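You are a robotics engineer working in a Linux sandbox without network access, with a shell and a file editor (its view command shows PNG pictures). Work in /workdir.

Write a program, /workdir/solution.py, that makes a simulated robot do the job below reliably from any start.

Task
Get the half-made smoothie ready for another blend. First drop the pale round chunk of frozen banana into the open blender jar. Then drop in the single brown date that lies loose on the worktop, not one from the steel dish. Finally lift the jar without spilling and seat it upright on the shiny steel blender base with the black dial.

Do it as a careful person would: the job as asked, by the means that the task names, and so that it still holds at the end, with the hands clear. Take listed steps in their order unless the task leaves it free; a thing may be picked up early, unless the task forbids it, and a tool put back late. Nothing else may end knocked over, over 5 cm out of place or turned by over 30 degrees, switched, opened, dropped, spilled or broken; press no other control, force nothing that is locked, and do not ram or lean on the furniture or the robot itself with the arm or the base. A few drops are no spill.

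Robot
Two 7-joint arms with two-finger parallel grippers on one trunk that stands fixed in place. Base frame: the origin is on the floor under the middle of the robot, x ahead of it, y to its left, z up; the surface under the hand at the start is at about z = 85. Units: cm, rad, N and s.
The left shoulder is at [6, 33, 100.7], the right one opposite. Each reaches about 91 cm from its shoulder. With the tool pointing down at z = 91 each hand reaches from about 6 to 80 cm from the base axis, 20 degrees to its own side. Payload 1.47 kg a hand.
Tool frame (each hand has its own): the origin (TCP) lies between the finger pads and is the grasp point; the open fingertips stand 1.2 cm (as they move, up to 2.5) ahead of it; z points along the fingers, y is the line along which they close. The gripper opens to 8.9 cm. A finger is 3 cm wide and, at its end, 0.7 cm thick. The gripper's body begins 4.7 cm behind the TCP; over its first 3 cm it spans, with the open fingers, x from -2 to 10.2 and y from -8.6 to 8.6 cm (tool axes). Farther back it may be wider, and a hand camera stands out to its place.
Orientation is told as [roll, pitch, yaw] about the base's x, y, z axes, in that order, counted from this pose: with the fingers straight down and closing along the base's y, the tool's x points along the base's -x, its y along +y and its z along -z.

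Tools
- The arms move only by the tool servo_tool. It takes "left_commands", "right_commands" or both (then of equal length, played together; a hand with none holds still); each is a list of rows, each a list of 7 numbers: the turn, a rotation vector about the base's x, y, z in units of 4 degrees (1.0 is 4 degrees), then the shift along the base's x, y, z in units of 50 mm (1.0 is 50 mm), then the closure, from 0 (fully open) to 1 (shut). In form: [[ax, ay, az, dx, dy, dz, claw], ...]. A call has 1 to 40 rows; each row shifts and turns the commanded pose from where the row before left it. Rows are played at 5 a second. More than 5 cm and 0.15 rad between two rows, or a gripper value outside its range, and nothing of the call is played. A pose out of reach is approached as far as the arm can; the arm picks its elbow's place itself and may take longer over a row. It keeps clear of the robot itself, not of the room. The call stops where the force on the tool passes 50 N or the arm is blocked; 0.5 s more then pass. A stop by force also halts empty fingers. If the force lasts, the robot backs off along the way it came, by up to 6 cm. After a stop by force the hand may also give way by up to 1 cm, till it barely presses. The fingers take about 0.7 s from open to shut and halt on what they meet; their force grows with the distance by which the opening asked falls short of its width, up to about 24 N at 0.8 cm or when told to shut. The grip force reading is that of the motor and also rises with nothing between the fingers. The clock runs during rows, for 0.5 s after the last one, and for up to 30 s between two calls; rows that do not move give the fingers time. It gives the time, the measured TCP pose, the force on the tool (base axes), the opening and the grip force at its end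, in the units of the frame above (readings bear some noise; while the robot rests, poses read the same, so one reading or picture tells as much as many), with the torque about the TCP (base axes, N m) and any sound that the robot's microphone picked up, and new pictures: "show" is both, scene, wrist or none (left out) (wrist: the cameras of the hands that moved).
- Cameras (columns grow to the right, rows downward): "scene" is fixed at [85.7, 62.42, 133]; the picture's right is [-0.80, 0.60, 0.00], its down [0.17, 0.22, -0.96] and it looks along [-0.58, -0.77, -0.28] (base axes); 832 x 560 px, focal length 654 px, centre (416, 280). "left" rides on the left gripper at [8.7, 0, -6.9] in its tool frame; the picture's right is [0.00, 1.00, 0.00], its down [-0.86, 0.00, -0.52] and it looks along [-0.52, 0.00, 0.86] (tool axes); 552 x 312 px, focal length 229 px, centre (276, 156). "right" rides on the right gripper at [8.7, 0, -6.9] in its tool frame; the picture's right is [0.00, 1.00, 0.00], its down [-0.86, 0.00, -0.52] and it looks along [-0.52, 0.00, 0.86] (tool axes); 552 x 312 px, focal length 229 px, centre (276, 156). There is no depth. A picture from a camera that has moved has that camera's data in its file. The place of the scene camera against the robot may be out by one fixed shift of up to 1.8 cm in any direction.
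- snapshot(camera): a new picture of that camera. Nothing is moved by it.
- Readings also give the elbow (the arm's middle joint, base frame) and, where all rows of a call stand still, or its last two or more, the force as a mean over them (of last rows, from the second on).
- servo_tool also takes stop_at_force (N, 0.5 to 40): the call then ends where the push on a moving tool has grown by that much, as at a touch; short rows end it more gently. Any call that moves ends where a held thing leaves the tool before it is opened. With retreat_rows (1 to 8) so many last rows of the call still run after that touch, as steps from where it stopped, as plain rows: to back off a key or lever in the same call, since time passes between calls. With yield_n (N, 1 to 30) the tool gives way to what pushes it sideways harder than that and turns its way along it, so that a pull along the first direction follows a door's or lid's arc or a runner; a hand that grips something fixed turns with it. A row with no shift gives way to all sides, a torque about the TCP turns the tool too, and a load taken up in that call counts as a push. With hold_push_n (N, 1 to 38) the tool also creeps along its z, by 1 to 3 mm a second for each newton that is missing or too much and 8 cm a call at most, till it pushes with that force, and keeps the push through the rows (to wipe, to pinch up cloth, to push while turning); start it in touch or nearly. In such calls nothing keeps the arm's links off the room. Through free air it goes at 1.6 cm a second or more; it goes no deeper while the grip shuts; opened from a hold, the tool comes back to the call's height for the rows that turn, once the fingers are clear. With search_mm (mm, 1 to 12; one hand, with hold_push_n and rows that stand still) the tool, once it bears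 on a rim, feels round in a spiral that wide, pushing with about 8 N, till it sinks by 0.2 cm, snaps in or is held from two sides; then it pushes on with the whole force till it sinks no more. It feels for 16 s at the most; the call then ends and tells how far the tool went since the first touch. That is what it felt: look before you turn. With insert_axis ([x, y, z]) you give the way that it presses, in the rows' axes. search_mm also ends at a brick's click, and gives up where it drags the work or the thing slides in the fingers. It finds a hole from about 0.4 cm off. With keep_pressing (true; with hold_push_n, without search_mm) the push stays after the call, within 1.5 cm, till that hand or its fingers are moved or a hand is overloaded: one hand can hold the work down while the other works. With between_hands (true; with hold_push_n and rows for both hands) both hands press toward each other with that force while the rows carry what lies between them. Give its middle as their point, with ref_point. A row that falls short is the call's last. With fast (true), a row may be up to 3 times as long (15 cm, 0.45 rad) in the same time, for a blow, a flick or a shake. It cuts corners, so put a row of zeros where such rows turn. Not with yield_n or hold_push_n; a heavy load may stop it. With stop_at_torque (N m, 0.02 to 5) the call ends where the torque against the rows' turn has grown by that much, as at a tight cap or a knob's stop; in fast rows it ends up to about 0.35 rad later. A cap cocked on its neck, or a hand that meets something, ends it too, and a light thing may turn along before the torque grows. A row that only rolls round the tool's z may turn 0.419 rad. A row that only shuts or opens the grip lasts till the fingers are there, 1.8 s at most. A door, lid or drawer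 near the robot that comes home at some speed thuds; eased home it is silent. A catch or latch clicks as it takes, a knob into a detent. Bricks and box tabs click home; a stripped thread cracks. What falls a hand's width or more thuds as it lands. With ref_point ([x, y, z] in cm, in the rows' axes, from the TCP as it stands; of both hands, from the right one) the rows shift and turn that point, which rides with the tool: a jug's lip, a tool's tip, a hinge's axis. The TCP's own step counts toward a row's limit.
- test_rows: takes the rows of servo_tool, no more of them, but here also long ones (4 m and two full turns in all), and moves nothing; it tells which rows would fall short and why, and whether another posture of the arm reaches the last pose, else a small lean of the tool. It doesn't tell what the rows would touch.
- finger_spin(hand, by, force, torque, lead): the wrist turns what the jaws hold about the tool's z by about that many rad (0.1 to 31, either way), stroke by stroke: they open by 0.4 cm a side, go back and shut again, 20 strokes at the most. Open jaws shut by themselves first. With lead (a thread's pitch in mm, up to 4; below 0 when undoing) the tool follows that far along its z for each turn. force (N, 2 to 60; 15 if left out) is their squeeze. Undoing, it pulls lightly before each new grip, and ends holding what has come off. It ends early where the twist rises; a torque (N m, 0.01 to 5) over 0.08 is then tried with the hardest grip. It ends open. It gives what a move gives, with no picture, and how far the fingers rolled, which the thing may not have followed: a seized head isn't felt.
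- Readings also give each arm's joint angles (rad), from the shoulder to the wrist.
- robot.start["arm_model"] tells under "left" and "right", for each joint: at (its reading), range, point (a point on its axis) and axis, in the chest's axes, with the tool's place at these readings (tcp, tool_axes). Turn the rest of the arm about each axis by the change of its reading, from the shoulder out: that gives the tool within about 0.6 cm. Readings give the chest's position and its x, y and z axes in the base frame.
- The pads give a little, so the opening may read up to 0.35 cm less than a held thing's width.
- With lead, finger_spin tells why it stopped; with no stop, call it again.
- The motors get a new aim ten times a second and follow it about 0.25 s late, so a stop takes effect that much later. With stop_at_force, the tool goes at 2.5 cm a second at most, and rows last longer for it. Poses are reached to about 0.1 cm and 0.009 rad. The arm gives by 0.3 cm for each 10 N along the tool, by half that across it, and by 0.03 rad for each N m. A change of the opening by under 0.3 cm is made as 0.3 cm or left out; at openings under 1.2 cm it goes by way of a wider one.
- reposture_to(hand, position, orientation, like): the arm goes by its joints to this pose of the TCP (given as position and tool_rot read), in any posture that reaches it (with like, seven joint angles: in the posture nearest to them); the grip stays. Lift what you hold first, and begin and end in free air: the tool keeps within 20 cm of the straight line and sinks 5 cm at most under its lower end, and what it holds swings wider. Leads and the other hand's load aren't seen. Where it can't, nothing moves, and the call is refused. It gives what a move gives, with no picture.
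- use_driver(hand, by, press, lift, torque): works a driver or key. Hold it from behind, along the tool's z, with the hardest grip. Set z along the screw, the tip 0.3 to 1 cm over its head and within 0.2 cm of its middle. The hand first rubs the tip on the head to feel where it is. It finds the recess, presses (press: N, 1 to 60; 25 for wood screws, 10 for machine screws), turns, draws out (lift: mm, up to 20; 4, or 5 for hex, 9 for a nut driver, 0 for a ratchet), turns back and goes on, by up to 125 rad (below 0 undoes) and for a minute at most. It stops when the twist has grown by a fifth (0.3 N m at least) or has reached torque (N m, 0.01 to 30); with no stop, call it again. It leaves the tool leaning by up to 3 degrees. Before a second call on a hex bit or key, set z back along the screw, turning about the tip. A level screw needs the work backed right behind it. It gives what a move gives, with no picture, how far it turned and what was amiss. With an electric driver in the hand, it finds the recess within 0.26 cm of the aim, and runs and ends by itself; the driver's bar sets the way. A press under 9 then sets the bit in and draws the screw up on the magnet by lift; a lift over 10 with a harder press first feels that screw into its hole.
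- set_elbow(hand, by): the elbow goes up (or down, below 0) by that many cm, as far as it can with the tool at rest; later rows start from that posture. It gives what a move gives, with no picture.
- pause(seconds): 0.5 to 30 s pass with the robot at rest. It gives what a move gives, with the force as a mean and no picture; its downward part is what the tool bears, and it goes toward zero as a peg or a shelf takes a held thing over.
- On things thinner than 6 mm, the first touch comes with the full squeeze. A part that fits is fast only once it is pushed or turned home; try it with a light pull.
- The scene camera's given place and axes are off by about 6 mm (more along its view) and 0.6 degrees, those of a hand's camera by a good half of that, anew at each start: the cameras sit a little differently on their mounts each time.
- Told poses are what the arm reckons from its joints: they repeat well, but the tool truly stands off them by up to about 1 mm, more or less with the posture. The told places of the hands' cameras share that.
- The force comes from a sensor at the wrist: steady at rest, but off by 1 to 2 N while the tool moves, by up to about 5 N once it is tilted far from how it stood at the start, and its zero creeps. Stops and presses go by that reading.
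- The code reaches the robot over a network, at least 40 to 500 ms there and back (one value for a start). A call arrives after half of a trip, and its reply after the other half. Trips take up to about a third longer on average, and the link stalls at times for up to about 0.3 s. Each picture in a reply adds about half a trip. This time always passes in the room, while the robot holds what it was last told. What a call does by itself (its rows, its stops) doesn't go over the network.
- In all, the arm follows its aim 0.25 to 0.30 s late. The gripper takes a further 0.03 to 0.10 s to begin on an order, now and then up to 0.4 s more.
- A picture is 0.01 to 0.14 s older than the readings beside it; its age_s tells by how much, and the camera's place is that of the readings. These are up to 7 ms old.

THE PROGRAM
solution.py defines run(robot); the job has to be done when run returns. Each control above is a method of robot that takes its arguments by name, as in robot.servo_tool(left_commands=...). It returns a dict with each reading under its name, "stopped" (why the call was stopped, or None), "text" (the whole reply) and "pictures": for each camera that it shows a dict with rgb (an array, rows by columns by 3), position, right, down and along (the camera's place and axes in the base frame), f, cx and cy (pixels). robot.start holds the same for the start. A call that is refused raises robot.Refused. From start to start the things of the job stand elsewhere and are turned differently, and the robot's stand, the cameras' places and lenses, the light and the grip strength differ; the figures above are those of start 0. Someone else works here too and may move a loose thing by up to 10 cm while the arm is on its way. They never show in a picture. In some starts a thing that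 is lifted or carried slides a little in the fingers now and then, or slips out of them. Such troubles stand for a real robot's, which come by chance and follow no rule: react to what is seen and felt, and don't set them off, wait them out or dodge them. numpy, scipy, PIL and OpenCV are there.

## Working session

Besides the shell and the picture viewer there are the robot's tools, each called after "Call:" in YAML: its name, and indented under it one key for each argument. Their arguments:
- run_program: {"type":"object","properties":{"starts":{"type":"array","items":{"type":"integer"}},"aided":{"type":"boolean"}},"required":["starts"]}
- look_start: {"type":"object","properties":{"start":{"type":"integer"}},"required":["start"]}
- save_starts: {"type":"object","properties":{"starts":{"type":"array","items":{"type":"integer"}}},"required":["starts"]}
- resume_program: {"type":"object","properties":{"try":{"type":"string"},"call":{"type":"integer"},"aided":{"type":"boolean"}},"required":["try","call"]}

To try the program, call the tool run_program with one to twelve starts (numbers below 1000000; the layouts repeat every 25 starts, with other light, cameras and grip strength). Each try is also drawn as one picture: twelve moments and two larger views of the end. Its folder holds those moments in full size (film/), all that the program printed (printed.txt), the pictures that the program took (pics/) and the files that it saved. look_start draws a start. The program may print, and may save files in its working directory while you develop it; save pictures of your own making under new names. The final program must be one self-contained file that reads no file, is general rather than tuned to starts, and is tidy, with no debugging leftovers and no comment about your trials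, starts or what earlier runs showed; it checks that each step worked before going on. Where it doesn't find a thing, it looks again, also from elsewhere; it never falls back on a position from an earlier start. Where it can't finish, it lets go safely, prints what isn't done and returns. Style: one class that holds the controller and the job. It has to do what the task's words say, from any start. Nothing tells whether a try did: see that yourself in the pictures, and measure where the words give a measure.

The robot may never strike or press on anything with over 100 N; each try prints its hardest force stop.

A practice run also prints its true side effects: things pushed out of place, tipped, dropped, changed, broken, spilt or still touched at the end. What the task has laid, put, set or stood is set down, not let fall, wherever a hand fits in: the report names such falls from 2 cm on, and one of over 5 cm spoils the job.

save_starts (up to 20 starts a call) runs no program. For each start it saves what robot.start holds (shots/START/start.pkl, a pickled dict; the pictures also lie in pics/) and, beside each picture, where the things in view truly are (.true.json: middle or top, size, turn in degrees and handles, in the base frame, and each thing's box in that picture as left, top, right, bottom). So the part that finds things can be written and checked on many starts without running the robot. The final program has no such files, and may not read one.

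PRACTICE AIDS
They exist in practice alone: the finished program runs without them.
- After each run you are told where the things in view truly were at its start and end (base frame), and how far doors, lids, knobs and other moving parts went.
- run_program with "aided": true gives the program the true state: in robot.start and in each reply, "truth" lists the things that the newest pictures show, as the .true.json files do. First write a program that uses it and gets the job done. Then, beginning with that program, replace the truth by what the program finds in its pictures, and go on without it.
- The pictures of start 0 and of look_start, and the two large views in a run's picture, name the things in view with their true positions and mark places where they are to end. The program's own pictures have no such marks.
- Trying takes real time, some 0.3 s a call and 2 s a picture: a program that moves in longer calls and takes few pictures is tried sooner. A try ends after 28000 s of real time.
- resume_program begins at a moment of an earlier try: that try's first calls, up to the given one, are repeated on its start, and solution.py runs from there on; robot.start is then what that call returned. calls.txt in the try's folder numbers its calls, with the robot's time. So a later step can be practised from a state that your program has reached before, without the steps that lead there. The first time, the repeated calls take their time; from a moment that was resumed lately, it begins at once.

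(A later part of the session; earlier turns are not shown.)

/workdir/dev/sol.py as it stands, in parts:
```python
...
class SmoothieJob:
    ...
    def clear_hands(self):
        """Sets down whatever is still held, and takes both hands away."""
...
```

```bash
cd /workdir && wc -l dev/sol.py && sed -n 1,400p dev/sol.py
```

```text
787 dev/sol.py
"""Drops the banana chunk and the loose date into the blender jar, then seats the jar on its base.

Lengths are in cm. A pose is [x, y, z, roll, pitch, yaw] in the base frame, its angles in degrees,
with the yaw counted on past a half turn so that the wrist is never wound into its stop.
"""
import itertools
from collections import namedtuple

import cv2
import numpy as np
from scipy import ndimage
from scipy.optimize import least_squares
from scipy.spatial.transform import Rotation

SIDE = {'left': 1, 'right': -1}
UP = np.array([0.0, 0.0, 1.0])
FULL_OPENING = 8.9
CAMERA_DOWN = 31.0  # the pitch at which a hand camera looks straight down
GUARD = 6.0  # N, ends a move that should meet nothing

TABLE = 85.0
TRAVEL = 112.0  # a hand at this height passes over the jar
WORKTOP = ((22.0, -72.0), (86.0, 76.0))
BACK_HALF = 48.0  # the appliances stand beyond this x
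FRONT_EDGE = 38.5  # how far the worktop's edge lies before the seat
BACK_ROW = 9.0  # how far the crockery left of the base comes out before the seat
CELL = 0.25  # grid step of the plan views
PARK = {hand: np.array([35, 34 * side, 120, 0, 36, 180 * side], float) for hand, side in SIDE.items()}
LOOKOUT_HEIGHT = 121.0
LOOKOUTS = ((42, 5, 45), (35, 34, 36), (35, -34, 36), (52, 16, 31), (52, -16, 31),
            (32, 10, 31), (32, -10, 31), (48, 50, 31), (48, -50, 31))  # x, y, pitch

SEAT_FLOOR = 97.4
COLLAR_HEIGHT = 1.4
JAR_HEIGHT = 18.8
CARRY_HEIGHT = SEAT_FLOOR + 5.5  # of the jar's foot
# Round things, as circles (radius, height over the jar's foot or over the seat's floor).
BAND_OUTSIDE = ((7.11, JAR_HEIGHT), (7.11, 18.08))
BAND_INSIDE = ((6.67, JAR_HEIGHT), (6.70, 18.08))
SMOOTHIE_TOP = ((5.02, 8.3),)
JAR_BODY = ((5.0, 0.0), (7.2, JAR_HEIGHT))
COLLAR = ((5.32, COLLAR_HEIGHT), (5.44, -0.8))
BASE_BODY = ((9.5, -12.4), (9.5, -5.0), (6.0, COLLAR_HEIGHT))

# Length, width and the height at which each is seen.
FOOD = {'banana': (2.9, 2.7, 2.3), 'date': (3.5, 2.0, 0.9)}
FOOD_OPENING = 6.0
# The hand as boxes in the tool frame: fingers, linkage, body, the box at its back, camera.
HAND_BOXES = (((-1.5, -4.2, -4.0), (1.5, 4.2, 2.5)), ((-2.0, -7.4, -8.0), (2.0, 7.4, -4.0)),
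              ((-4.0, -5.2, -26.0), (4.0, 5.2, -4.7)), ((-5.7, -3.0, -12.7), (0.0, 3.0, -9.0)),
              ((3.0, -2.5, -11.0), (10.5, 2.5, -5.5)))

# The left hand pinches the jar's wall, its fingers leaning as the wall does.
PINCH_OFFSET = np.array([-0.45, 6.3, 16.8])
PINCH_ANGLES = np.array([10.4, 29.6, 185.2])
PINCH_OPENING = 4.4

# An edge to look for in an image: the rim of the union (np.min) or the overlap (np.max) of circles.
# A level one stays so when the thing leans.
Outline = namedtuple('Outline', 'image circles merge least_fall level')


class SmoothieJob:
    """The controller of both arms, what it sees with the hand cameras, and the job itself."""

    def __init__(self, robot):
        self.robot = robot
        self.reading = robot.start
        self.opening = dict.fromkeys(SIDE, FULL_OPENING)
        self.aim = {hand: self.start_pose(hand) for hand in SIDE}
        self.views = {}  # each hand's newest picture, the newest last
        self.jar = None  # where the jar's foot stands on the worktop
        self.seat = None  # the middle of the seat's floor
        self.grasp = None  # where the fingers last closed on the food that is due: (hand, pose)
        self.held = None  # the held jar's foot and axis, in the tool frame
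        self.upright = UP  # a standing jar's axis, as the left camera measures it
        self.height_error = 0.0  # by how much too high that camera sees the jar

    # Geometry

    @staticmethod
    def axes(pose):
        """The tool's x, y and z as columns."""
        return Rotation.from_euler('xyz', pose[3:], degrees=True).as_matrix() * [-1, 1, -1]

    @staticmethod
    def bearing(hand, point):
        """The direction from the hand's shoulder to a point."""
        return np.degrees(np.arctan2(point[1] - 33 * SIDE[hand], point[0] - 6))

    @staticmethod
    def ring(radius, count):
        turn = np.linspace(0, 2 * np.pi, count, endpoint=False)
        return radius * np.stack([np.cos(turn), np.sin(turn)], -1)

    @staticmethod
    def apart(a, b):
        """The level distance between two places."""
        return float(np.linalg.norm(np.subtract(a[:2], b[:2])))

    @staticmethod
    def shifted(pose, shift):
        return pose + np.r_[shift, 0, 0, 0]

    @staticmethod
    def leaned(pose, lean):
        """The pose, turned by a small rotation vector."""
        turned = Rotation.from_rotvec(lean) * Rotation.from_euler('xyz', pose[3:], degrees=True)
        angles = turned.as_euler('xyz', degrees=True)
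        return np.r_[pose[:3], angles + 360 * np.round((pose[3:] - angles) / 360)]

    def backed(self, pose, distance):
        """The pose, drawn back along the fingers."""
        return self.shifted(pose, -distance * self.axes(pose)[:, 2])

    def above(self, hand, point, height, short):
        """A pose over a point, or short of it toward the shoulder, with the camera looking down."""
        bearing = self.bearing(hand, point)
        way = np.array([np.cos(np.radians(bearing)), np.sin(np.radians(bearing))])
        return np.r_[point[:2] - short * way, height, 0, CAMERA_DOWN, bearing + 180 * SIDE[hand]]

    # Arms

    def start_pose(self, hand):
        position = self.reading[hand + '_position']
        roll, pitch, yaw = np.degrees(self.reading[hand + '_tool_rot'])
        mid_range = yaw - SIDE[hand] * np.degrees(self.reading[hand + '_joint angles'][6])
        yaw += 360 * round((self.bearing(hand, position) + 180 * SIDE[hand] - mid_range) / 360)
        return np.r_[position, roll, pitch, yaw]

    def pose(self, hand, near=None):
        """The measured pose, its yaw counted as that of the aim."""
        near = self.aim[hand] if near is None else near
        angles = np.degrees(self.reading[hand + '_tool_rot'])
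        return np.r_[self.reading[hand + '_position'], angles + 360 * np.round((near[3:] - angles) / 360)]

    def width(self, hand):
        return self.reading[hand + '_gripper_width']

    def rows(self, hand, start, goal, step, turn):
        change = goal - start
        count = int(np.ceil(max(1, np.linalg.norm(change[:3]) / step, np.abs(change[3:]).sum() / turn)))
        poses = np.linspace(start, goal, count + 1)
        turns = Rotation.from_euler('xyz', poses[:, 3:], degrees=True)
        closure = 1 - self.opening[hand] / FULL_OPENING
        return np.c_[(turns[1:] * turns[:-1].inv()).as_rotvec() / np.radians(4),
                     np.diff(poses[:, :3], axis=0) / 5, np.full(count, closure)].tolist()

    def servo(self, hand, rows, look, **options):
        if look:
            options['show'] = 'wrist'
        self.reading = self.robot.servo_tool(**{hand + '_commands': rows}, **options)
        if look:
            self.views.pop(hand, None)
            self.views[hand] = self.make_view(self.reading['pictures'][hand], self.width(hand))

    def move(self, hand, goal, step=4.0, turn=8.0, touch=None, look=True, rest=0):
        """Moves in a straight line, rests for so many rows, and tells whether the hand got there."""
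        options = {'stop_at_force': touch} if touch else {}
        rows = self.rows(hand, self.aim[hand], goal, step, turn) + self.rows(hand, goal, goal, step, turn) * rest
        for first in range(0, len(rows), 40):
            self.servo(hand, rows[first:first + 40], look, **options)
            if self.reading['stopped']:
                break
        miss = np.abs(self.pose(hand, goal) - goal)
        if not self.reading['stopped'] and miss[:3].max() < 0.8 and miss[3:].max() < 3:
            self.aim[hand] = goal.copy()
            return True
        self.aim[hand] = self.pose(hand, (self.aim[hand] + goal) / 2)
        return False

    def in_reach(self, hand, goals):
        way = [self.aim[hand], *goals]
        rows = [row for start, goal in zip(way, way[1:]) for row in self.rows(hand, start, goal, 12, 25)]
        return 'every row is in reach' in self.robot.test_rows(**{hand + '_commands': rows})['text']

    def grip(self, hand, opening, look=False):
        self.opening[hand] = opening
        self.servo(hand, [[0] * 6 + [1 - opening / FULL_OPENING]] * 5, look)

    def travel(self, hand, goal):
        """Goes to a pose high over the worktop, with the other hand out of the way."""
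        other = 'right' if hand == 'left' else 'left'
        if np.abs(self.aim[other] - PARK[other]).max() > 5:
            self.go_over(other, PARK[other])
        return self.go_over(hand, goal)

    def go_over(self, hand, goal):
        rise = TRAVEL - self.aim[hand][2]
        if rise > 3:
            self.move(hand, self.shifted(self.aim[hand], rise * UP), look=False)
        return self.move(hand, goal)

    # Pictures

    @staticmethod
    def project(view, points):
        local = (np.asarray(points) - view['position']) @ view['axes']
        return view['centre'] + view['f'] * local[..., :2] / np.maximum(local[..., 2:], 1e-3)

    @staticmethod
    def sample(image, pixels):
        pixels = pixels.astype(np.float32)
        return cv2.remap(image, pixels[..., 0], pixels[..., 1], cv2.INTER_LINEAR, borderValue=(np.nan,) * 4)

    def blank(self, image, view, points):
        """Marks what a convex body covers in a picture as unseen."""
        pixels = np.clip(self.project(view, points), -4000, 4000).astype(np.int32)
        cv2.fillConvexPoly(image, cv2.convexHull(pixels), (np.nan,) * 3)

    def make_view(self, picture, opening):
        """A hand camera's picture, balanced to the white of the cloth, without the fingers."""
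        rgb = picture['rgb'].astype(np.float32)
        pixels = np.minimum(rgb[::3, ::3].reshape(-1, 3) + 1, 255)
        level = pixels[:, 1] * pixels[:, 2] * (pixels.max(1) < 253)
        rgb /= np.median(pixels[level >= np.percentile(level, 78)], axis=0)
        view = dict(rgb=rgb, f=picture['f'], centre=np.array([picture['cx'], picture['cy']]) - 0.5,
                    position=np.array(picture['position']),
                    axes=np.array([picture['right'], picture['down'], picture['along']]).T)
        mount = dict(view, position=np.array([8.7, 0, -6.9]),
                     axes=np.array([[0, 1, 0], [-0.856, 0, -0.517], [-0.517, 0, 0.856]]).T)
        tip = np.interp(opening, [0, 3.2, 4.5, 6, FULL_OPENING], [2.5, 2.46, 2.35, 2.09, 1.2])
        finger = ((1.9, 1.5, (-0.4, 3.0)), (2.0, 2.2, (2.5, 4.0)), (2.0, 4.0, (4.0, 6.5)))
        for side, (half_width, thickness, span) in itertools.product((1, -1), finger):
            corners = itertools.product((-half_width, half_width), (-0.3, thickness), span)
            self.blank(rgb, mount, [(x, side * (opening / 2 + y), tip - back) for x, y, back in corners])
        return view

    @staticmethod
    def blueness(rgb):
        return rgb[..., 2] - (rgb[..., 0] + rgb[..., 1]) / 2

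    @staticmethod
    def warmth(rgb, blue_weight=0.4):
        """Above zero for cream and brown; below it for the cloth's greens and purples."""
        return np.minimum(rgb[..., 0] - rgb[..., 1], blue_weight * (rgb[..., 0] - rgb[..., 2]))

    # Spotting things in plan views

    def plan_view(self, view, rgb, height):
        """The places of a level grid over the worktop, and the logarithm of the colours seen there."""
        (x0, y0), (x1, y1) = WORKTOP
        x, y = np.mgrid[x0:x1:CELL, y0:y1:CELL]
        places = np.stack([x, y, np.full_like(x, height)], -1)
        return places[..., :2], np.log(self.sample(rgb, self.project(view, places)) + 0.04)

    @staticmethod
    def smooth(plan, radius):
        """The mean over a square about each cell; unseen cells count as zero."""
        return ndimage.uniform_filter(np.nan_to_num(plan), 2 * round(radius / CELL) + 1)

    def around(self, plan, radius, count):
        """For each cell, the values at points on a circle about it."""
        margin = int(radius / CELL) + 1
        padded = np.pad(plan, margin, constant_values=np.nan)
        corners = np.round(self.ring(radius / CELL, count)).astype(int) + margin
        return np.stack([padded[i:i + plan.shape[0], j:j + plan.shape[1]] for i, j in corners])

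    @staticmethod
    def vote(values):
        """The mean of the seen values, lowered where too few are seen."""
        return np.nansum(values, 0) / np.maximum(np.isfinite(values).sum(0), 0.65 * len(values))

    def summit(self, places, scores):
        """The middle of the highest peak, and its score."""
        best = places.reshape(-1, 2)[scores.argmax()]
        top = (scores >= scores.max() - 0.1) & (np.linalg.norm(places - best, axis=-1) < 2.5)
        return scores.max(), places[top].mean(0), 0.0

    def spot_rim(self, view):
        """A thin blue ring of the size of the jar's rim, with the tan smoothie below it."""
        _, rgb = self.plan_view(view, view['rgb'], TABLE + SMOOTHIE_TOP[0][1])
        tan = self.vote(np.clip(self.around(self.warmth(rgb), 3.0, 12) / 0.04 - 0.5, -1, 0.5))
        places, rgb = self.plan_view(view, view['rgb'], TABLE + JAR_HEIGHT - 0.35)
        blue = self.blueness(rgb)
        band = np.fmax.reduce([self.around(blue, radius, 36) for radius in (6.6, 6.9, 7.2)])
        beside = np.maximum(self.around(blue, 5.9, 36), self.around(blue, 7.9, 36))
        return self.summit(places, self.vote(np.clip((band - beside - 0.04) / 0.2, -0.3, 1)) + 0.3 * tan - 0.1)

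    def spot_collar(self, view):
        """A black ring of the size of the base's collar, dark grey within, amid bright steel."""
        places, rgb = self.plan_view(view, view['rgb'], SEAT_FLOOR + COLLAR_HEIGHT - 0.3)
        light = rgb.max(-1)
        dull = np.minimum((-0.3 - light) / 0.3, (0.45 - np.ptp(rgb, axis=-1)) / 0.2)
        floor = self.vote(np.clip(self.around(dull, 3.2, 24), -1, 1))
        collar = np.minimum.reduce([self.around(light, radius, 24) for radius in (4.6, 5.0, 5.3)])
        beside = np.maximum.reduce([self.around(light, radius, 24) for radius in (6.2, 6.8, 7.4)])
        edge = np.nan_to_num(np.clip((beside - collar - 0.5) / 0.5, -1, 1)).mean(0)
        orange = self.vote(np.clip((self.around(self.warmth(rgb), 6.6, 24) - 0.05) / 0.1, 0, 1))
        return self.summit(places, (np.maximum(floor, 0) * edge - orange) * (places[..., 0] > BACK_HALF))

    def lone_patches(self, places, likeness, length, breadth):
        """Score, middle and heading of each patch that stands alone on the free part of the worktop."""
        likeness = self.smooth(np.maximum(likeness, 0), 0.25)
        core = self.smooth(likeness, 0.3 * breadth)
        before = self.seat[0] - places[..., 0]
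        free = (before < FRONT_EDGE) & (before > BACK_ROW * (places[..., 1] > self.seat[1]))
        lone = np.nan_to_num(core - np.sort(self.around(likeness, 3.2, 12), axis=0)[-5]) * free
        for peak in map(tuple, np.argwhere((lone > 0.25) & (lone == ndimage.maximum_filter(lone, 13)))):
            labels, _ = ndimage.label(np.maximum(likeness, core) > core[peak] - 0.55 * lone[peak])
            patch = places[labels == labels[peak]]
            if len(patch) >= 12:
                spread, directions = np.linalg.eigh(np.cov(patch.T))
                misfit = np.log(np.maximum(4 * np.sqrt(np.abs(spread)), 0.1) / [breadth, length])
                score = min(lone[peak], 1) * np.exp(-np.sum((misfit / 0.45) ** 4))
                yield score, patch.mean(0), np.degrees(np.arctan2(directions[1, 1], directions[0, 1]))

    def spot_food(self, view, name):
        """A lone warm-coloured patch of the right size: pale for the banana, dark for the date."""
        length, breadth, height = FOOD[name]
        rgb = view['rgb'].copy()
        for foot, circles in ((self.jar, JAR_BODY), (self.seat, BASE_BODY)):
            self.blank(rgb, view, [foot + np.r_[point, z] for radius, z in circles for point in self.ring(radius, 16)])
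        places, rgb = self.plan_view(view, rgb, TABLE + height)
        light = rgb[..., :2].mean(-1)
        if name == 'banana':
            cut_face = self.warmth(rgb) / 0.07 * np.interp(light, [-1.1, -0.7], [0, 1])
            frosted_side = self.warmth(rgb) / 0.035 * np.interp(light, [-0.55, -0.15], [0, 1])
            looks = (cut_face,) if self.grasp is None else (cut_face, frosted_side)  # once handled, it may lie anyhow
        else:
            looks = (self.warmth(rgb, 1.0) / 0.25 * np.interp(light, [-0.9, -0.5], [1, 0]),)
        patches = [patch for likeness in looks for patch in self.lone_patches(places, likeness, length, breadth)]
        return max(patches, key=lambda patch: patch[0], default=(0.0, None, 0.0))

    def spot(self, view, name):
        """Where a thing is, as [x, y, heading], or None."""
        if name in FOOD:
            score, place, heading = self.spot_food(view, name)
        else:
            score, place, heading = self.spot_rim(view) if name == 'jar' else self.spot_collar(view)
        return np.r_[place, heading] if score > 0.5 else None

    # Measuring round things by their edges

    @staticmethod
    def off_edge(view, pixels, outline, foot, axis):
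        """By how many pixels points lie outside an outline."""
        local = (pixels - view['centre']) / view['f']
        rays = np.c_[local, np.ones(len(local))] @ view['axes'].T
        facing = UP if outline.level else axis
        gaps = []
        for radius, height in outline.circles:
            centre = foot + height * axis - view['position']
            depth = (centre @ facing) / (rays @ facing)
            gaps.append((np.linalg.norm(rays * depth[:, None] - centre, axis=1) - radius) * view['f'] / depth)
        return outline.merge(gaps, axis=0)

    def edge_points(self, view, outline, foot, axis, reach):
        """The pixels near an expected outline at which its image falls most steeply outward.

        Also tells at how many places the outline is in view.
        """
        facing = UP if outline.level else axis
        across = np.cross([0, 1, 0], facing)
        across /= np.linalg.norm(across)
        outward = self.ring(1, 120) @ [across, np.cross(facing, across)]
        radius, height = outline.circles[0]
        circle = foot + height * axis + radius * outward
        pixels = self.project(view, circle)
        tangent = np.roll(pixels, 1, 0) - np.roll(pixels, -1, 0)
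        tangent /= np.linalg.norm(tangent, axis=1, keepdims=True)
        normal = tangent[:, ::-1] * [1, -1]
        normal *= np.sign(np.sum(normal * (self.project(view, circle + 0.1 * outward) - pixels), 1, keepdims=True))
        for _ in range(2):
            pixels = pixels - normal * self.off_edge(view, pixels, outline, foot, axis)[:, None]
        steps = np.arange(-reach - 2, reach + 2.01, 0.5)
        lines = pixels[:, None] + steps[:, None] * normal[:, None]
        profile = np.mean([self.sample(outline.image, lines + k * tangent[:, None]) for k in (-1.5, 0, 1.5)], axis=0)
        fall = np.nan_to_num(-ndimage.gaussian_filter1d(profile, 1.6, axis=1, order=1, truncate=2.6), nan=-1)
        index = np.argmax(fall[:, 4:-4], axis=1) + 4
        before, peak, after = (fall[np.arange(len(index)), index + k] for k in (-1, 0, 1))
        sharp = (peak > outline.least_fall) & (np.minimum(before, after) > 0) & (peak >= np.maximum(before, after))
        offset = steps[index] + 0.25 * (after - before) / np.maximum(2 * peak - before - after, 1e-9)
        return (pixels + offset[:, None] * normal)[sharp], np.isfinite(profile).all(1).sum()

    def fit_outlines(self, view, outlines, place, guess, stiffness, reaches):
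        """Fits outlines to a picture, looking for their edges ever closer by.

        place turns the unknowns into a foot and an axis. Gives these, and for each outline the
        share of its visible part that lies on an edge.
        """
        def gaps(unknowns):
            return [self.off_edge(view, pixels, outline, *place(unknowns)) for pixels, outline in zip(edges, outlines)]

        fit = guess
        for reach in reaches:
            edges, in_view = zip(*(self.edge_points(view, outline, *place(fit), reach) for outline in outlines))
            fit = least_squares(lambda unknowns: np.concatenate(gaps(unknowns) + [(unknowns - guess) * stiffness]),
                                fit, loss='cauchy', f_scale=max(0.6, reach / 5), max_nfev=30).x
        return *place(fit), np.array([np.sum(np.abs(gap) < 1) for gap in gaps(fit)]) / np.maximum(in_view, 30)

    def fit_seat(self, view, seat):
        collar = Outline(-view['rgb'].mean(-1), COLLAR, np.min, 0.015, True)
        seat, _, support = self.fit_outlines(view, [collar], lambda foot: (foot, UP), seat, [0, 0, 1], (12, 4, 2))
        return seat if support[0] > 0.5 else None

    def fit_jar(self, view, foot, axis):
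        """The jar's foot and axis, from the edges of its blue band and of the smoothie, or None.

        The search starts from the guess and from lower down, and then from leaning poses.
```

```bash
cd /workdir && sed -n 400,800p dev/sol.py
```

```text
        The search starts from the guess and from lower down, and then from leaning poses.
        """
        def place(unknowns):
            tilted = np.r_[unknowns[3:], 1] / np.linalg.norm(np.r_[unknowns[3:], 1])
            return unknowns[:3] - JAR_HEIGHT * tilted, tilted

        def fit_from(rim, tilted):
            for outlines, stiff, reaches in ((band, 10, (45, 30, 14, 7, 3)), (band + [smoothie], 3, (7, 4, 3, 2))):
                guess = np.r_[rim, tilted[:2] / tilted[2]]
                stiffness = [0.2, 0.2, 0.2, stiff, stiff]
                base, tilted, support = self.fit_outlines(view, outlines, place, guess, stiffness, reaches)
                rim = base + JAR_HEIGHT * tilted
            return support.mean() * (support.min() > 0.2), base, tilted

        blue = self.blueness(view['rgb'])
        band = [Outline(blue, BAND_OUTSIDE, np.min, 0.012, False), Outline(-blue, BAND_INSIDE, np.max, 0.012, False)]
        smoothie = Outline(self.warmth(view['rgb']), SMOOTHIE_TOP, np.min, 0.003, True)
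        for leans in (np.zeros((1, 2)), self.ring(0.13, 6)):
            support, *jar = max((fit_from(foot + (JAR_HEIGHT - sunk) * axis, axis + np.r_[lean, 0])
                                 for lean in leans for sunk in (0, 1.2, 2.4)), key=lambda fit: fit[0])
            if support > 0.58:
                return jar
        return None

    # Looking for things

    def lookouts(self):
        """The newest pictures, and then new ones from all over the worktop."""
        yield from reversed(list(self.views.values()))
        for x, y, pitch in LOOKOUTS:
            hand = self.hand_for((x, y))
            self.travel(hand, np.array([x, y, LOOKOUT_HEIGHT, 0, pitch, 180 * SIDE[hand]]))
            yield self.views[hand]

    @staticmethod
    def hand_for(place):
        return 'left' if place[1] > 0 else 'right'

    def find(self, name, hand=None):
        """Looks for a thing until a close look from above confirms it. Gives [x, y, heading] or None."""
        for view in self.lookouts():
            guess = self.spot(view, name)
            for _ in range(3):
                if guess is None:
                    break
                looker = hand or self.hand_for(guess)
                self.travel(looker, self.above(looker, guess, TRAVEL + 2, 4))
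                found = self.spot(self.views[looker], name)
                if found is not None and self.apart(found, guess) < 3:
                    return found
                guess = found
        return None

    def locate_jar(self, hand):
        found = self.find('jar', hand)
        if found is None:
            raise RuntimeError('the jar is nowhere to be seen')
        self.jar = np.r_[found[:2], TABLE]

    def notice_jar(self, view):
        """Updates the jar's place if the picture shows it, and tells by how much it changed."""
        found = self.spot(view, 'jar')
        if found is None:
            return None
        change = self.apart(found, self.jar)
        self.jar = np.r_[found[:2], TABLE]
        return change

    def locate_seat(self):
        """Measures the seat from straight above, with the camera turned as it is when the jar is held."""
        for _ in range(3):
            found = self.find('blender base', 'left') if self.seat is None else self.seat
            if found is None:
                break
            self.seat = None
            self.travel('left', np.r_[found[0] - 4, found[1], SEAT_FLOOR + 17, 0, CAMERA_DOWN, 180])
            seen = self.spot(self.views['left'], 'blender base')
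            if seen is not None:
                self.seat = self.fit_seat(self.views['left'], np.r_[seen[:2], SEAT_FLOOR])
            if self.seat is not None and self.apart(self.seat, found) < 2:
                self.seat[2] = SEAT_FLOOR
                return
        raise RuntimeError('the seat of the blender base is nowhere to be seen')

    # Banana and date

    def clearance(self, points):
        """How far points keep from the jar, the base and the crockery that stands left of the base."""
        x, y, z = (points - self.seat).T
        gaps = [np.maximum.reduce([-BACK_ROW - x, -y, z - 6.5])]
        for foot, circles in ((self.jar, JAR_BODY), (self.seat, BASE_BODY)):
            radii, heights = np.transpose(circles)
            local = points - foot
            beside = np.hypot(local[:, 0], local[:, 1]) - np.interp(local[:, 2], heights, radii)
            gaps.append(np.maximum(beside, local[:, 2] - heights[-1]))
        return np.min(gaps)

    def approach(self, grasp):
        """The poses on the way down to a grasp at which the hand looks again."""
        highest = (TRAVEL - 2 - grasp[2]) / -self.axes(grasp)[2, 2]
        return [self.backed(grasp, distance) for distance in (highest, 11, 4.5)]

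    def plan_grasp(self, hand, name, food):
        """The grasp in reach that keeps clear of other things, stands straightest and suits the shape."""
        outline = np.concatenate([list(itertools.product(*np.linspace(*box, 5).T)) for box in HAND_BOXES])
        swept = np.concatenate([outline - distance * UP for distance in range(0, 18, 3)])
        options = []
        for turn, pitch in itertools.product(range(0, 325, 10), (0, 15, 30, -15)):
            yaw = self.bearing(hand, food) + SIDE[hand] * turn
            tip_depth = 2.5 * np.cos(np.radians(pitch)) + 1.5 * abs(np.sin(np.radians(pitch)))
            grasp = np.r_[food[:2], TABLE + 0.25 + tip_depth, 0, pitch, yaw]
            clearance = self.clearance(grasp[:3] + swept @ self.axes(grasp).T)
            cost = 3 * max(0, 2.5 - clearance) + abs(pitch) / 15 + abs(turn - 180) / 200
            if name == 'date':
                askew = abs((yaw - food[2] + 90) % 180 - 90)
                cost += min((askew / 14) ** 2, 4 + ((90 - askew) / 8) ** 2)
            if clearance > -1:
                options.append((cost, grasp))
        for _, grasp in sorted(options, key=lambda option: option[0])[:25]:
            if self.in_reach(hand, [self.approach(grasp)[0], grasp]):
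                return grasp
        raise RuntimeError(f'there is no room to take hold of the {name}')

    def holds_food(self, hand):
        return 1.0 < self.width(hand) < 4.6

    def pick_up(self, hand, name, food):
        """Tries once to lift the food off the worktop."""
        self.notice_jar(self.views[hand])
        self.opening[hand] = FOOD_OPENING
        grasp = self.plan_grasp(hand, name, food)
        if not self.travel(hand, self.approach(grasp)[0]):
            return False
        for stage in range(3):
            jar_moved = (self.notice_jar(self.views[hand]) or 0) > 4
            seen = self.spot(self.views[hand], name)
            seen = grasp if seen is None else seen
            if jar_moved or self.apart(seen, grasp) > (3.5, 2, 1.2)[stage]:
                break
            grasp[:2] = seen[:2]
            if not self.move(hand, [*self.approach(grasp), grasp][stage + 1], step=2, touch=GUARD, look=stage < 2):
                break
        else:
            self.grip(hand, 0)
            self.grasp = (hand, grasp)
            if not self.holds_food(hand):
                self.grip(hand, FOOD_OPENING)
        self.move(hand, self.approach(grasp)[0], step=3)
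        return self.holds_food(hand)

    def release_in_jar(self, hand):
        """Lets go of the food in the mouth of the jar, and tells whether it was still held there."""
        for _ in range(5):
            self.travel(hand, self.above(hand, self.jar, TRAVEL + 1, 2))
            if not self.holds_food(hand):
                return False
            moved = self.notice_jar(self.views[hand])
            if moved is None:
                self.locate_jar(hand)
            if moved is None or moved > 1.5:
                continue
            inside = self.move(hand, self.above(hand, self.jar, TABLE + JAR_HEIGHT + 0.7, 1), step=2, touch=GUARD)
            if not self.holds_food(hand):
                return False
            moved = self.notice_jar(self.views[hand])
            if inside and moved is not None and moved < 1.5:
                self.grip(hand, self.width(hand) + 2.2)
                self.move(hand, self.above(hand, self.jar, TRAVEL + 1, 2), look=False)
                self.grip(hand, 0)
                if not self.holds_food(hand):
                    return True
        raise RuntimeError('the hand does not get into the mouth of the jar')

    def drop_in(self, name):
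        over_jar = False
        for _ in range(8):
            food = self.find(name)
            if food is None and over_jar:
                print(f'The {name} slipped out over the jar and is not on the worktop.')
                break
            if food is None:
                raise RuntimeError(f'the {name} is nowhere to be seen')
            hand = self.hand_for(food)
            dropped = self.pick_up(hand, name, food) and self.release_in_jar(hand)
            over_jar = self.apart(self.aim[hand], self.jar) < 8
            self.grip(hand, FOOD_OPENING, look=True)
            if dropped:
                break
        else:
            raise RuntimeError(f'the {name} does not stay in the fingers')
        self.grasp = None

    # The jar

    def held_jar(self):
        """The held jar's foot and axis in the base frame, as last measured in the hand."""
        pose = self.pose('left')
        foot, axis = self.held @ self.axes(pose).T
        return pose[:3] + foot, axis

    def measure_held(self, foot, axis):
        """Measures how the jar sits in the hand, starting from a guess; tells whether it was seen."""
        jar = self.fit_jar(self.views['left'], foot, axis) if self.holds_jar() else None
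        if jar is not None:
            pose = self.pose('left')
            self.held = np.array([jar[0] - pose[:3], jar[1]]) @ self.axes(pose)
        return jar is not None

    def holds_jar(self):
        return self.opening['left'] == 0 and self.width('left') > 0.25

    def pinch_depth(self):
        """How far below the rim the fingers hold the jar."""
        foot, axis = self.held
        return JAR_HEIGHT + foot @ axis

    def foot_height(self):
        return self.held_jar()[0][2] - self.height_error

    def carry(self, foot, step, touch=None, rest=0):
        """Moves the jar, upright, so that its foot comes to a place; then measures it in the hand anew."""
        if not self.holds_jar():
            return False
        pose = self.pose('left')
        goal = self.leaned(pose, np.cross(self.held_jar()[1], self.upright))
        goal[:3] = foot + self.height_error * UP - self.axes(goal) @ self.held[0]
        self.move('left', self.aim['left'] + goal - pose, step, turn=2.0, touch=touch, rest=rest)
        return self.measure_held(*self.held_jar())

    def lift(self, height, step):
        return self.carry(np.r_[self.held_jar()[0][:2], height], step)

    def lower(self, height, force=3.0):
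        """Lowers the jar straight down toward that height of its foot, and tells whether it touched."""
        if not self.holds_jar():
            return False
        goal = self.shifted(self.aim['left'], (height - self.foot_height()) * UP)
        touched = not self.move('left', goal, step=0.2, touch=force)
        self.measure_held(*self.held_jar())
        return touched

    def let_go_of_jar(self):
        if self.holds_jar():
            self.grip('left', PINCH_OPENING)
        self.held = None
        self.move('left', self.backed(self.aim['left'], 10), step=2)

    def put_jar_back(self):
        """Stands the jar on the worktop where it was taken from, for as long as it is in the fingers."""
        if self.apart(self.held_jar()[0], self.jar) > 5:
            self.lift(CARRY_HEIGHT, step=1.5)
            self.carry(np.r_[self.jar[:2], CARRY_HEIGHT], step=2)
        for height, step, touch in ((5.0, 1.5, None), (1.0, 0.5, GUARD)):
            if self.foot_height() > TABLE + height + 0.5:
                self.carry(self.jar + height * UP, step, touch)
        self.lower(TABLE - 3)

    def pinch_jar(self, foot, axis):
        """Tries once to close the left hand on the wall of the jar, which is thought to stand so."""
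        self.opening['left'] = PINCH_OPENING
        lean = np.cross(UP, axis)
        for distance in (6.5, 0):
            pinch = self.leaned(np.r_[foot + Rotation.from_rotvec(lean).apply(PINCH_OFFSET), PINCH_ANGLES], lean)
            there = self.move('left', self.backed(pinch, distance), step=1.5, touch=GUARD)
            jar = self.fit_jar(self.views['left'], foot, axis) if there else None
            rim_off = None if jar is None else (jar[0] - foot + JAR_HEIGHT * (jar[1] - axis)) * [1, 1, 0]
            if jar is None or np.linalg.norm(rim_off) > 1.2 or jar[1] @ axis < np.cos(np.radians(6)):
                self.move('left', self.backed(self.aim['left'], 13 - distance), step=2)
                return False
            foot = foot + rim_off
        if foot[2] == TABLE:
            self.jar, self.upright, self.height_error = foot, jar[1], jar[0][2] - TABLE
        self.grip('left', 0, look=True)
        if self.width('left') < 1.5 and self.measure_held(*jar):
            return True
        self.let_go_of_jar()
        return False

    def take_jar_from_worktop(self):
        for _ in range(6):
            self.opening['left'] = PINCH_OPENING
            self.travel('left', self.backed(np.r_[self.jar + PINCH_OFFSET, PINCH_ANGLES], 13))
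            moved = self.notice_jar(self.views['left'])
            if moved is None:
                self.locate_jar('left')
            elif moved < 3 and self.pinch_jar(self.jar, UP):
                return
        raise RuntimeError('the hand gets no hold on the jar')

    def bring_jar_over_seat(self):
        """Lifts and carries the jar; gives up where it has slid so far that a new hold is safer."""
        taken = self.pinch_depth()
        for height, step, slide in ((TABLE + 3, 1, 0.8), (CARRY_HEIGHT, 2, 2.2)):
            if not self.lift(height, step) or taken - self.pinch_depth() > slide:
                return False
        return self.carry(np.r_[self.seat[:2], CARRY_HEIGHT - 0.5], step=2)

    def set_jar_in_seat(self):
        """Feels for the seat with light touches from just above the collar; tells whether the jar is in."""
        hover = COLLAR_HEIGHT + 0.6
        for offset in np.concatenate([np.zeros((2, 2)), self.ring(0.22, 6), self.ring(0.43, 10)]):
            target = self.seat + np.r_[offset, hover]
            for _ in range(4):
                if not self.carry(target, step=1, rest=6):
                    return False
                foot, axis = self.held_jar()
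                if self.apart(foot, target) < 0.07 and np.linalg.norm(axis - self.upright) < 0.009:
                    break
            touched = self.lower(SEAT_FLOOR - 0.7)
            if touched and 0.3 < self.foot_height() - SEAT_FLOOR < COLLAR_HEIGHT - 0.4:
                touched = self.lower(SEAT_FLOOR - 0.7, force=5.0)
            if not touched or not self.holds_jar():
                return False
            if abs(self.foot_height() - SEAT_FLOOR) < 0.4:
                return True
            rise = SEAT_FLOOR + hover - self.foot_height()
            self.move('left', self.shifted(self.aim['left'], rise * UP), step=0.7, look=False)
        return False

    def jar_on_base(self):
        """The jar's foot and axis, if the left hand is high over the base and sees it there; else None."""
        if self.apart(self.aim['left'], self.seat) > 22 or self.aim['left'][2] < SEAT_FLOOR + JAR_HEIGHT:
            return None
        for lean in (np.zeros(2), *self.ring(0.22, 6)):
            jar = self.fit_jar(self.views['left'], self.seat, np.r_[lean, 1])
            if jar is not None and np.linalg.norm(jar[0] - self.seat) < 4:
                return jar[0] - self.height_error * UP, jar[1]
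        return None

    def seat_jar(self):
        on_base = None
        for _ in range(8):
            if on_base is None:
                self.locate_seat()
                self.take_jar_from_worktop()
                ready = self.bring_jar_over_seat()
            else:
                ready = self.pinch_jar(*on_base) and self.lift(SEAT_FLOOR + 3.5, step=0.7)
            if not (ready and self.set_jar_in_seat()) and self.holds_jar():
                self.put_jar_back()
            if self.held is not None:
                self.let_go_of_jar()
            on_base = self.jar_on_base()
            if on_base is None:
                self.locate_jar('left')
            elif np.linalg.norm(on_base[0] - self.seat) < 0.9 and on_base[1] @ self.upright > np.cos(np.radians(3)):
                return
        raise RuntimeError('the jar does not go into its seat')

    # The job

    def survey(self):
        self.go_over('left', PARK['left'])
        self.go_over('right', PARK['right'])
        self.locate_seat()
        self.locate_jar('left')

    def clear_hands(self):
        """Sets down whatever is still held, and takes both hands away."""
        if self.held is not None:
            self.put_jar_back()
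            self.let_go_of_jar()
        if self.grasp is not None and self.holds_food(self.grasp[0]):
            hand, grasp = self.grasp
            self.travel(hand, self.approach(grasp)[0])
            self.move(hand, grasp, step=2, touch=GUARD, look=False)
            self.grip(hand, FOOD_OPENING)
            self.move(hand, self.approach(grasp)[0], look=False)
        self.travel('left', PARK['left'])

    def run(self):
        steps = [('finding the jar and the base', self.survey),
                 ('dropping the banana into the jar', lambda: self.drop_in('banana')),
                 ('dropping the date into the jar', lambda: self.drop_in('date')),
                 ('seating the jar on the base', self.seat_jar)]
        for index, (_, step) in enumerate(steps):
            try:
                step()
            except Exception as trouble:
                print(f'Not done: {", ".join(name for name, _ in steps[index:])} ({trouble}).')
                break
        else:
            print('Done: the banana and the date are in the jar, and the jar is seated on its base.')
        self.clear_hands()


def run(robot):
    SmoothieJob(robot).run()
```

```bash
cd /workdir; python3 - <<'E'
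import ast,re
src=open('dev/sol.py').read()
t=ast.parse(src)
print('max line',max(len(l) for l in src.splitlines()))
names=[n.targets[0].id for n in t.body if isinstance(n,ast.Assign)]
for n in names:
    if len(re.findall(r'\b'+n+r'\b',src))<2: print('unused const',n)
cls=[n for n in t.body if isinstance(n,ast.ClassDef)][0]
for f in cls.body:
    if isinstance(f,ast.FunctionDef):
        if len(re.findall(r'\.'+f.name+r'\b',src))<1 and f.name!='__init__': print('unused method',f.name)
        body=ast.get_source_segment(src,f)
        for a in f.args.args:
            if a.arg!='self' and len(re.findall(r'\b'+a.arg+r'\b',body))<2: print('unused arg',f.name,a.arg)
print([l for l in src.splitlines() if re.search(r'truth|open\(|debug|start \d|trial',l)])
E
```

```text
max line 119
[]
```

```bash
cd /workdir && python3 - <<'E'
s=open('dev/sol.py').read()
old="""            print('Done: the banana and the date are in the jar, and the jar is seated on its base.')
        self.clear_hands()
"""
new="""            print('Done: the banana and the date are in the jar, and the jar is seated on its base.')
        try:
            self.clear_hands()
        except Exception as trouble:
            print(f'Not done: taking the hands clear ({trouble}).')
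"""
assert old in s
s=s.replace(old,new)
old="print(f'The {name} slipped out over the jar and is not on the worktop.')"
new="print(f'The {name} slipped out over the jar and is not on the worktop; it is taken to be in the jar.')"
assert old in s
s=s.replace(old,new)
open('dev/sol.py','w').write(s)
print(max(len(l) for l in s.splitlines()))
E
cp dev/sol.py solution.py && python3 -c "import ast;ast.parse(open('/workdir/solution.py').read())" && cmp dev/sol.py solution.py && echo same
```

```text
119
same
```

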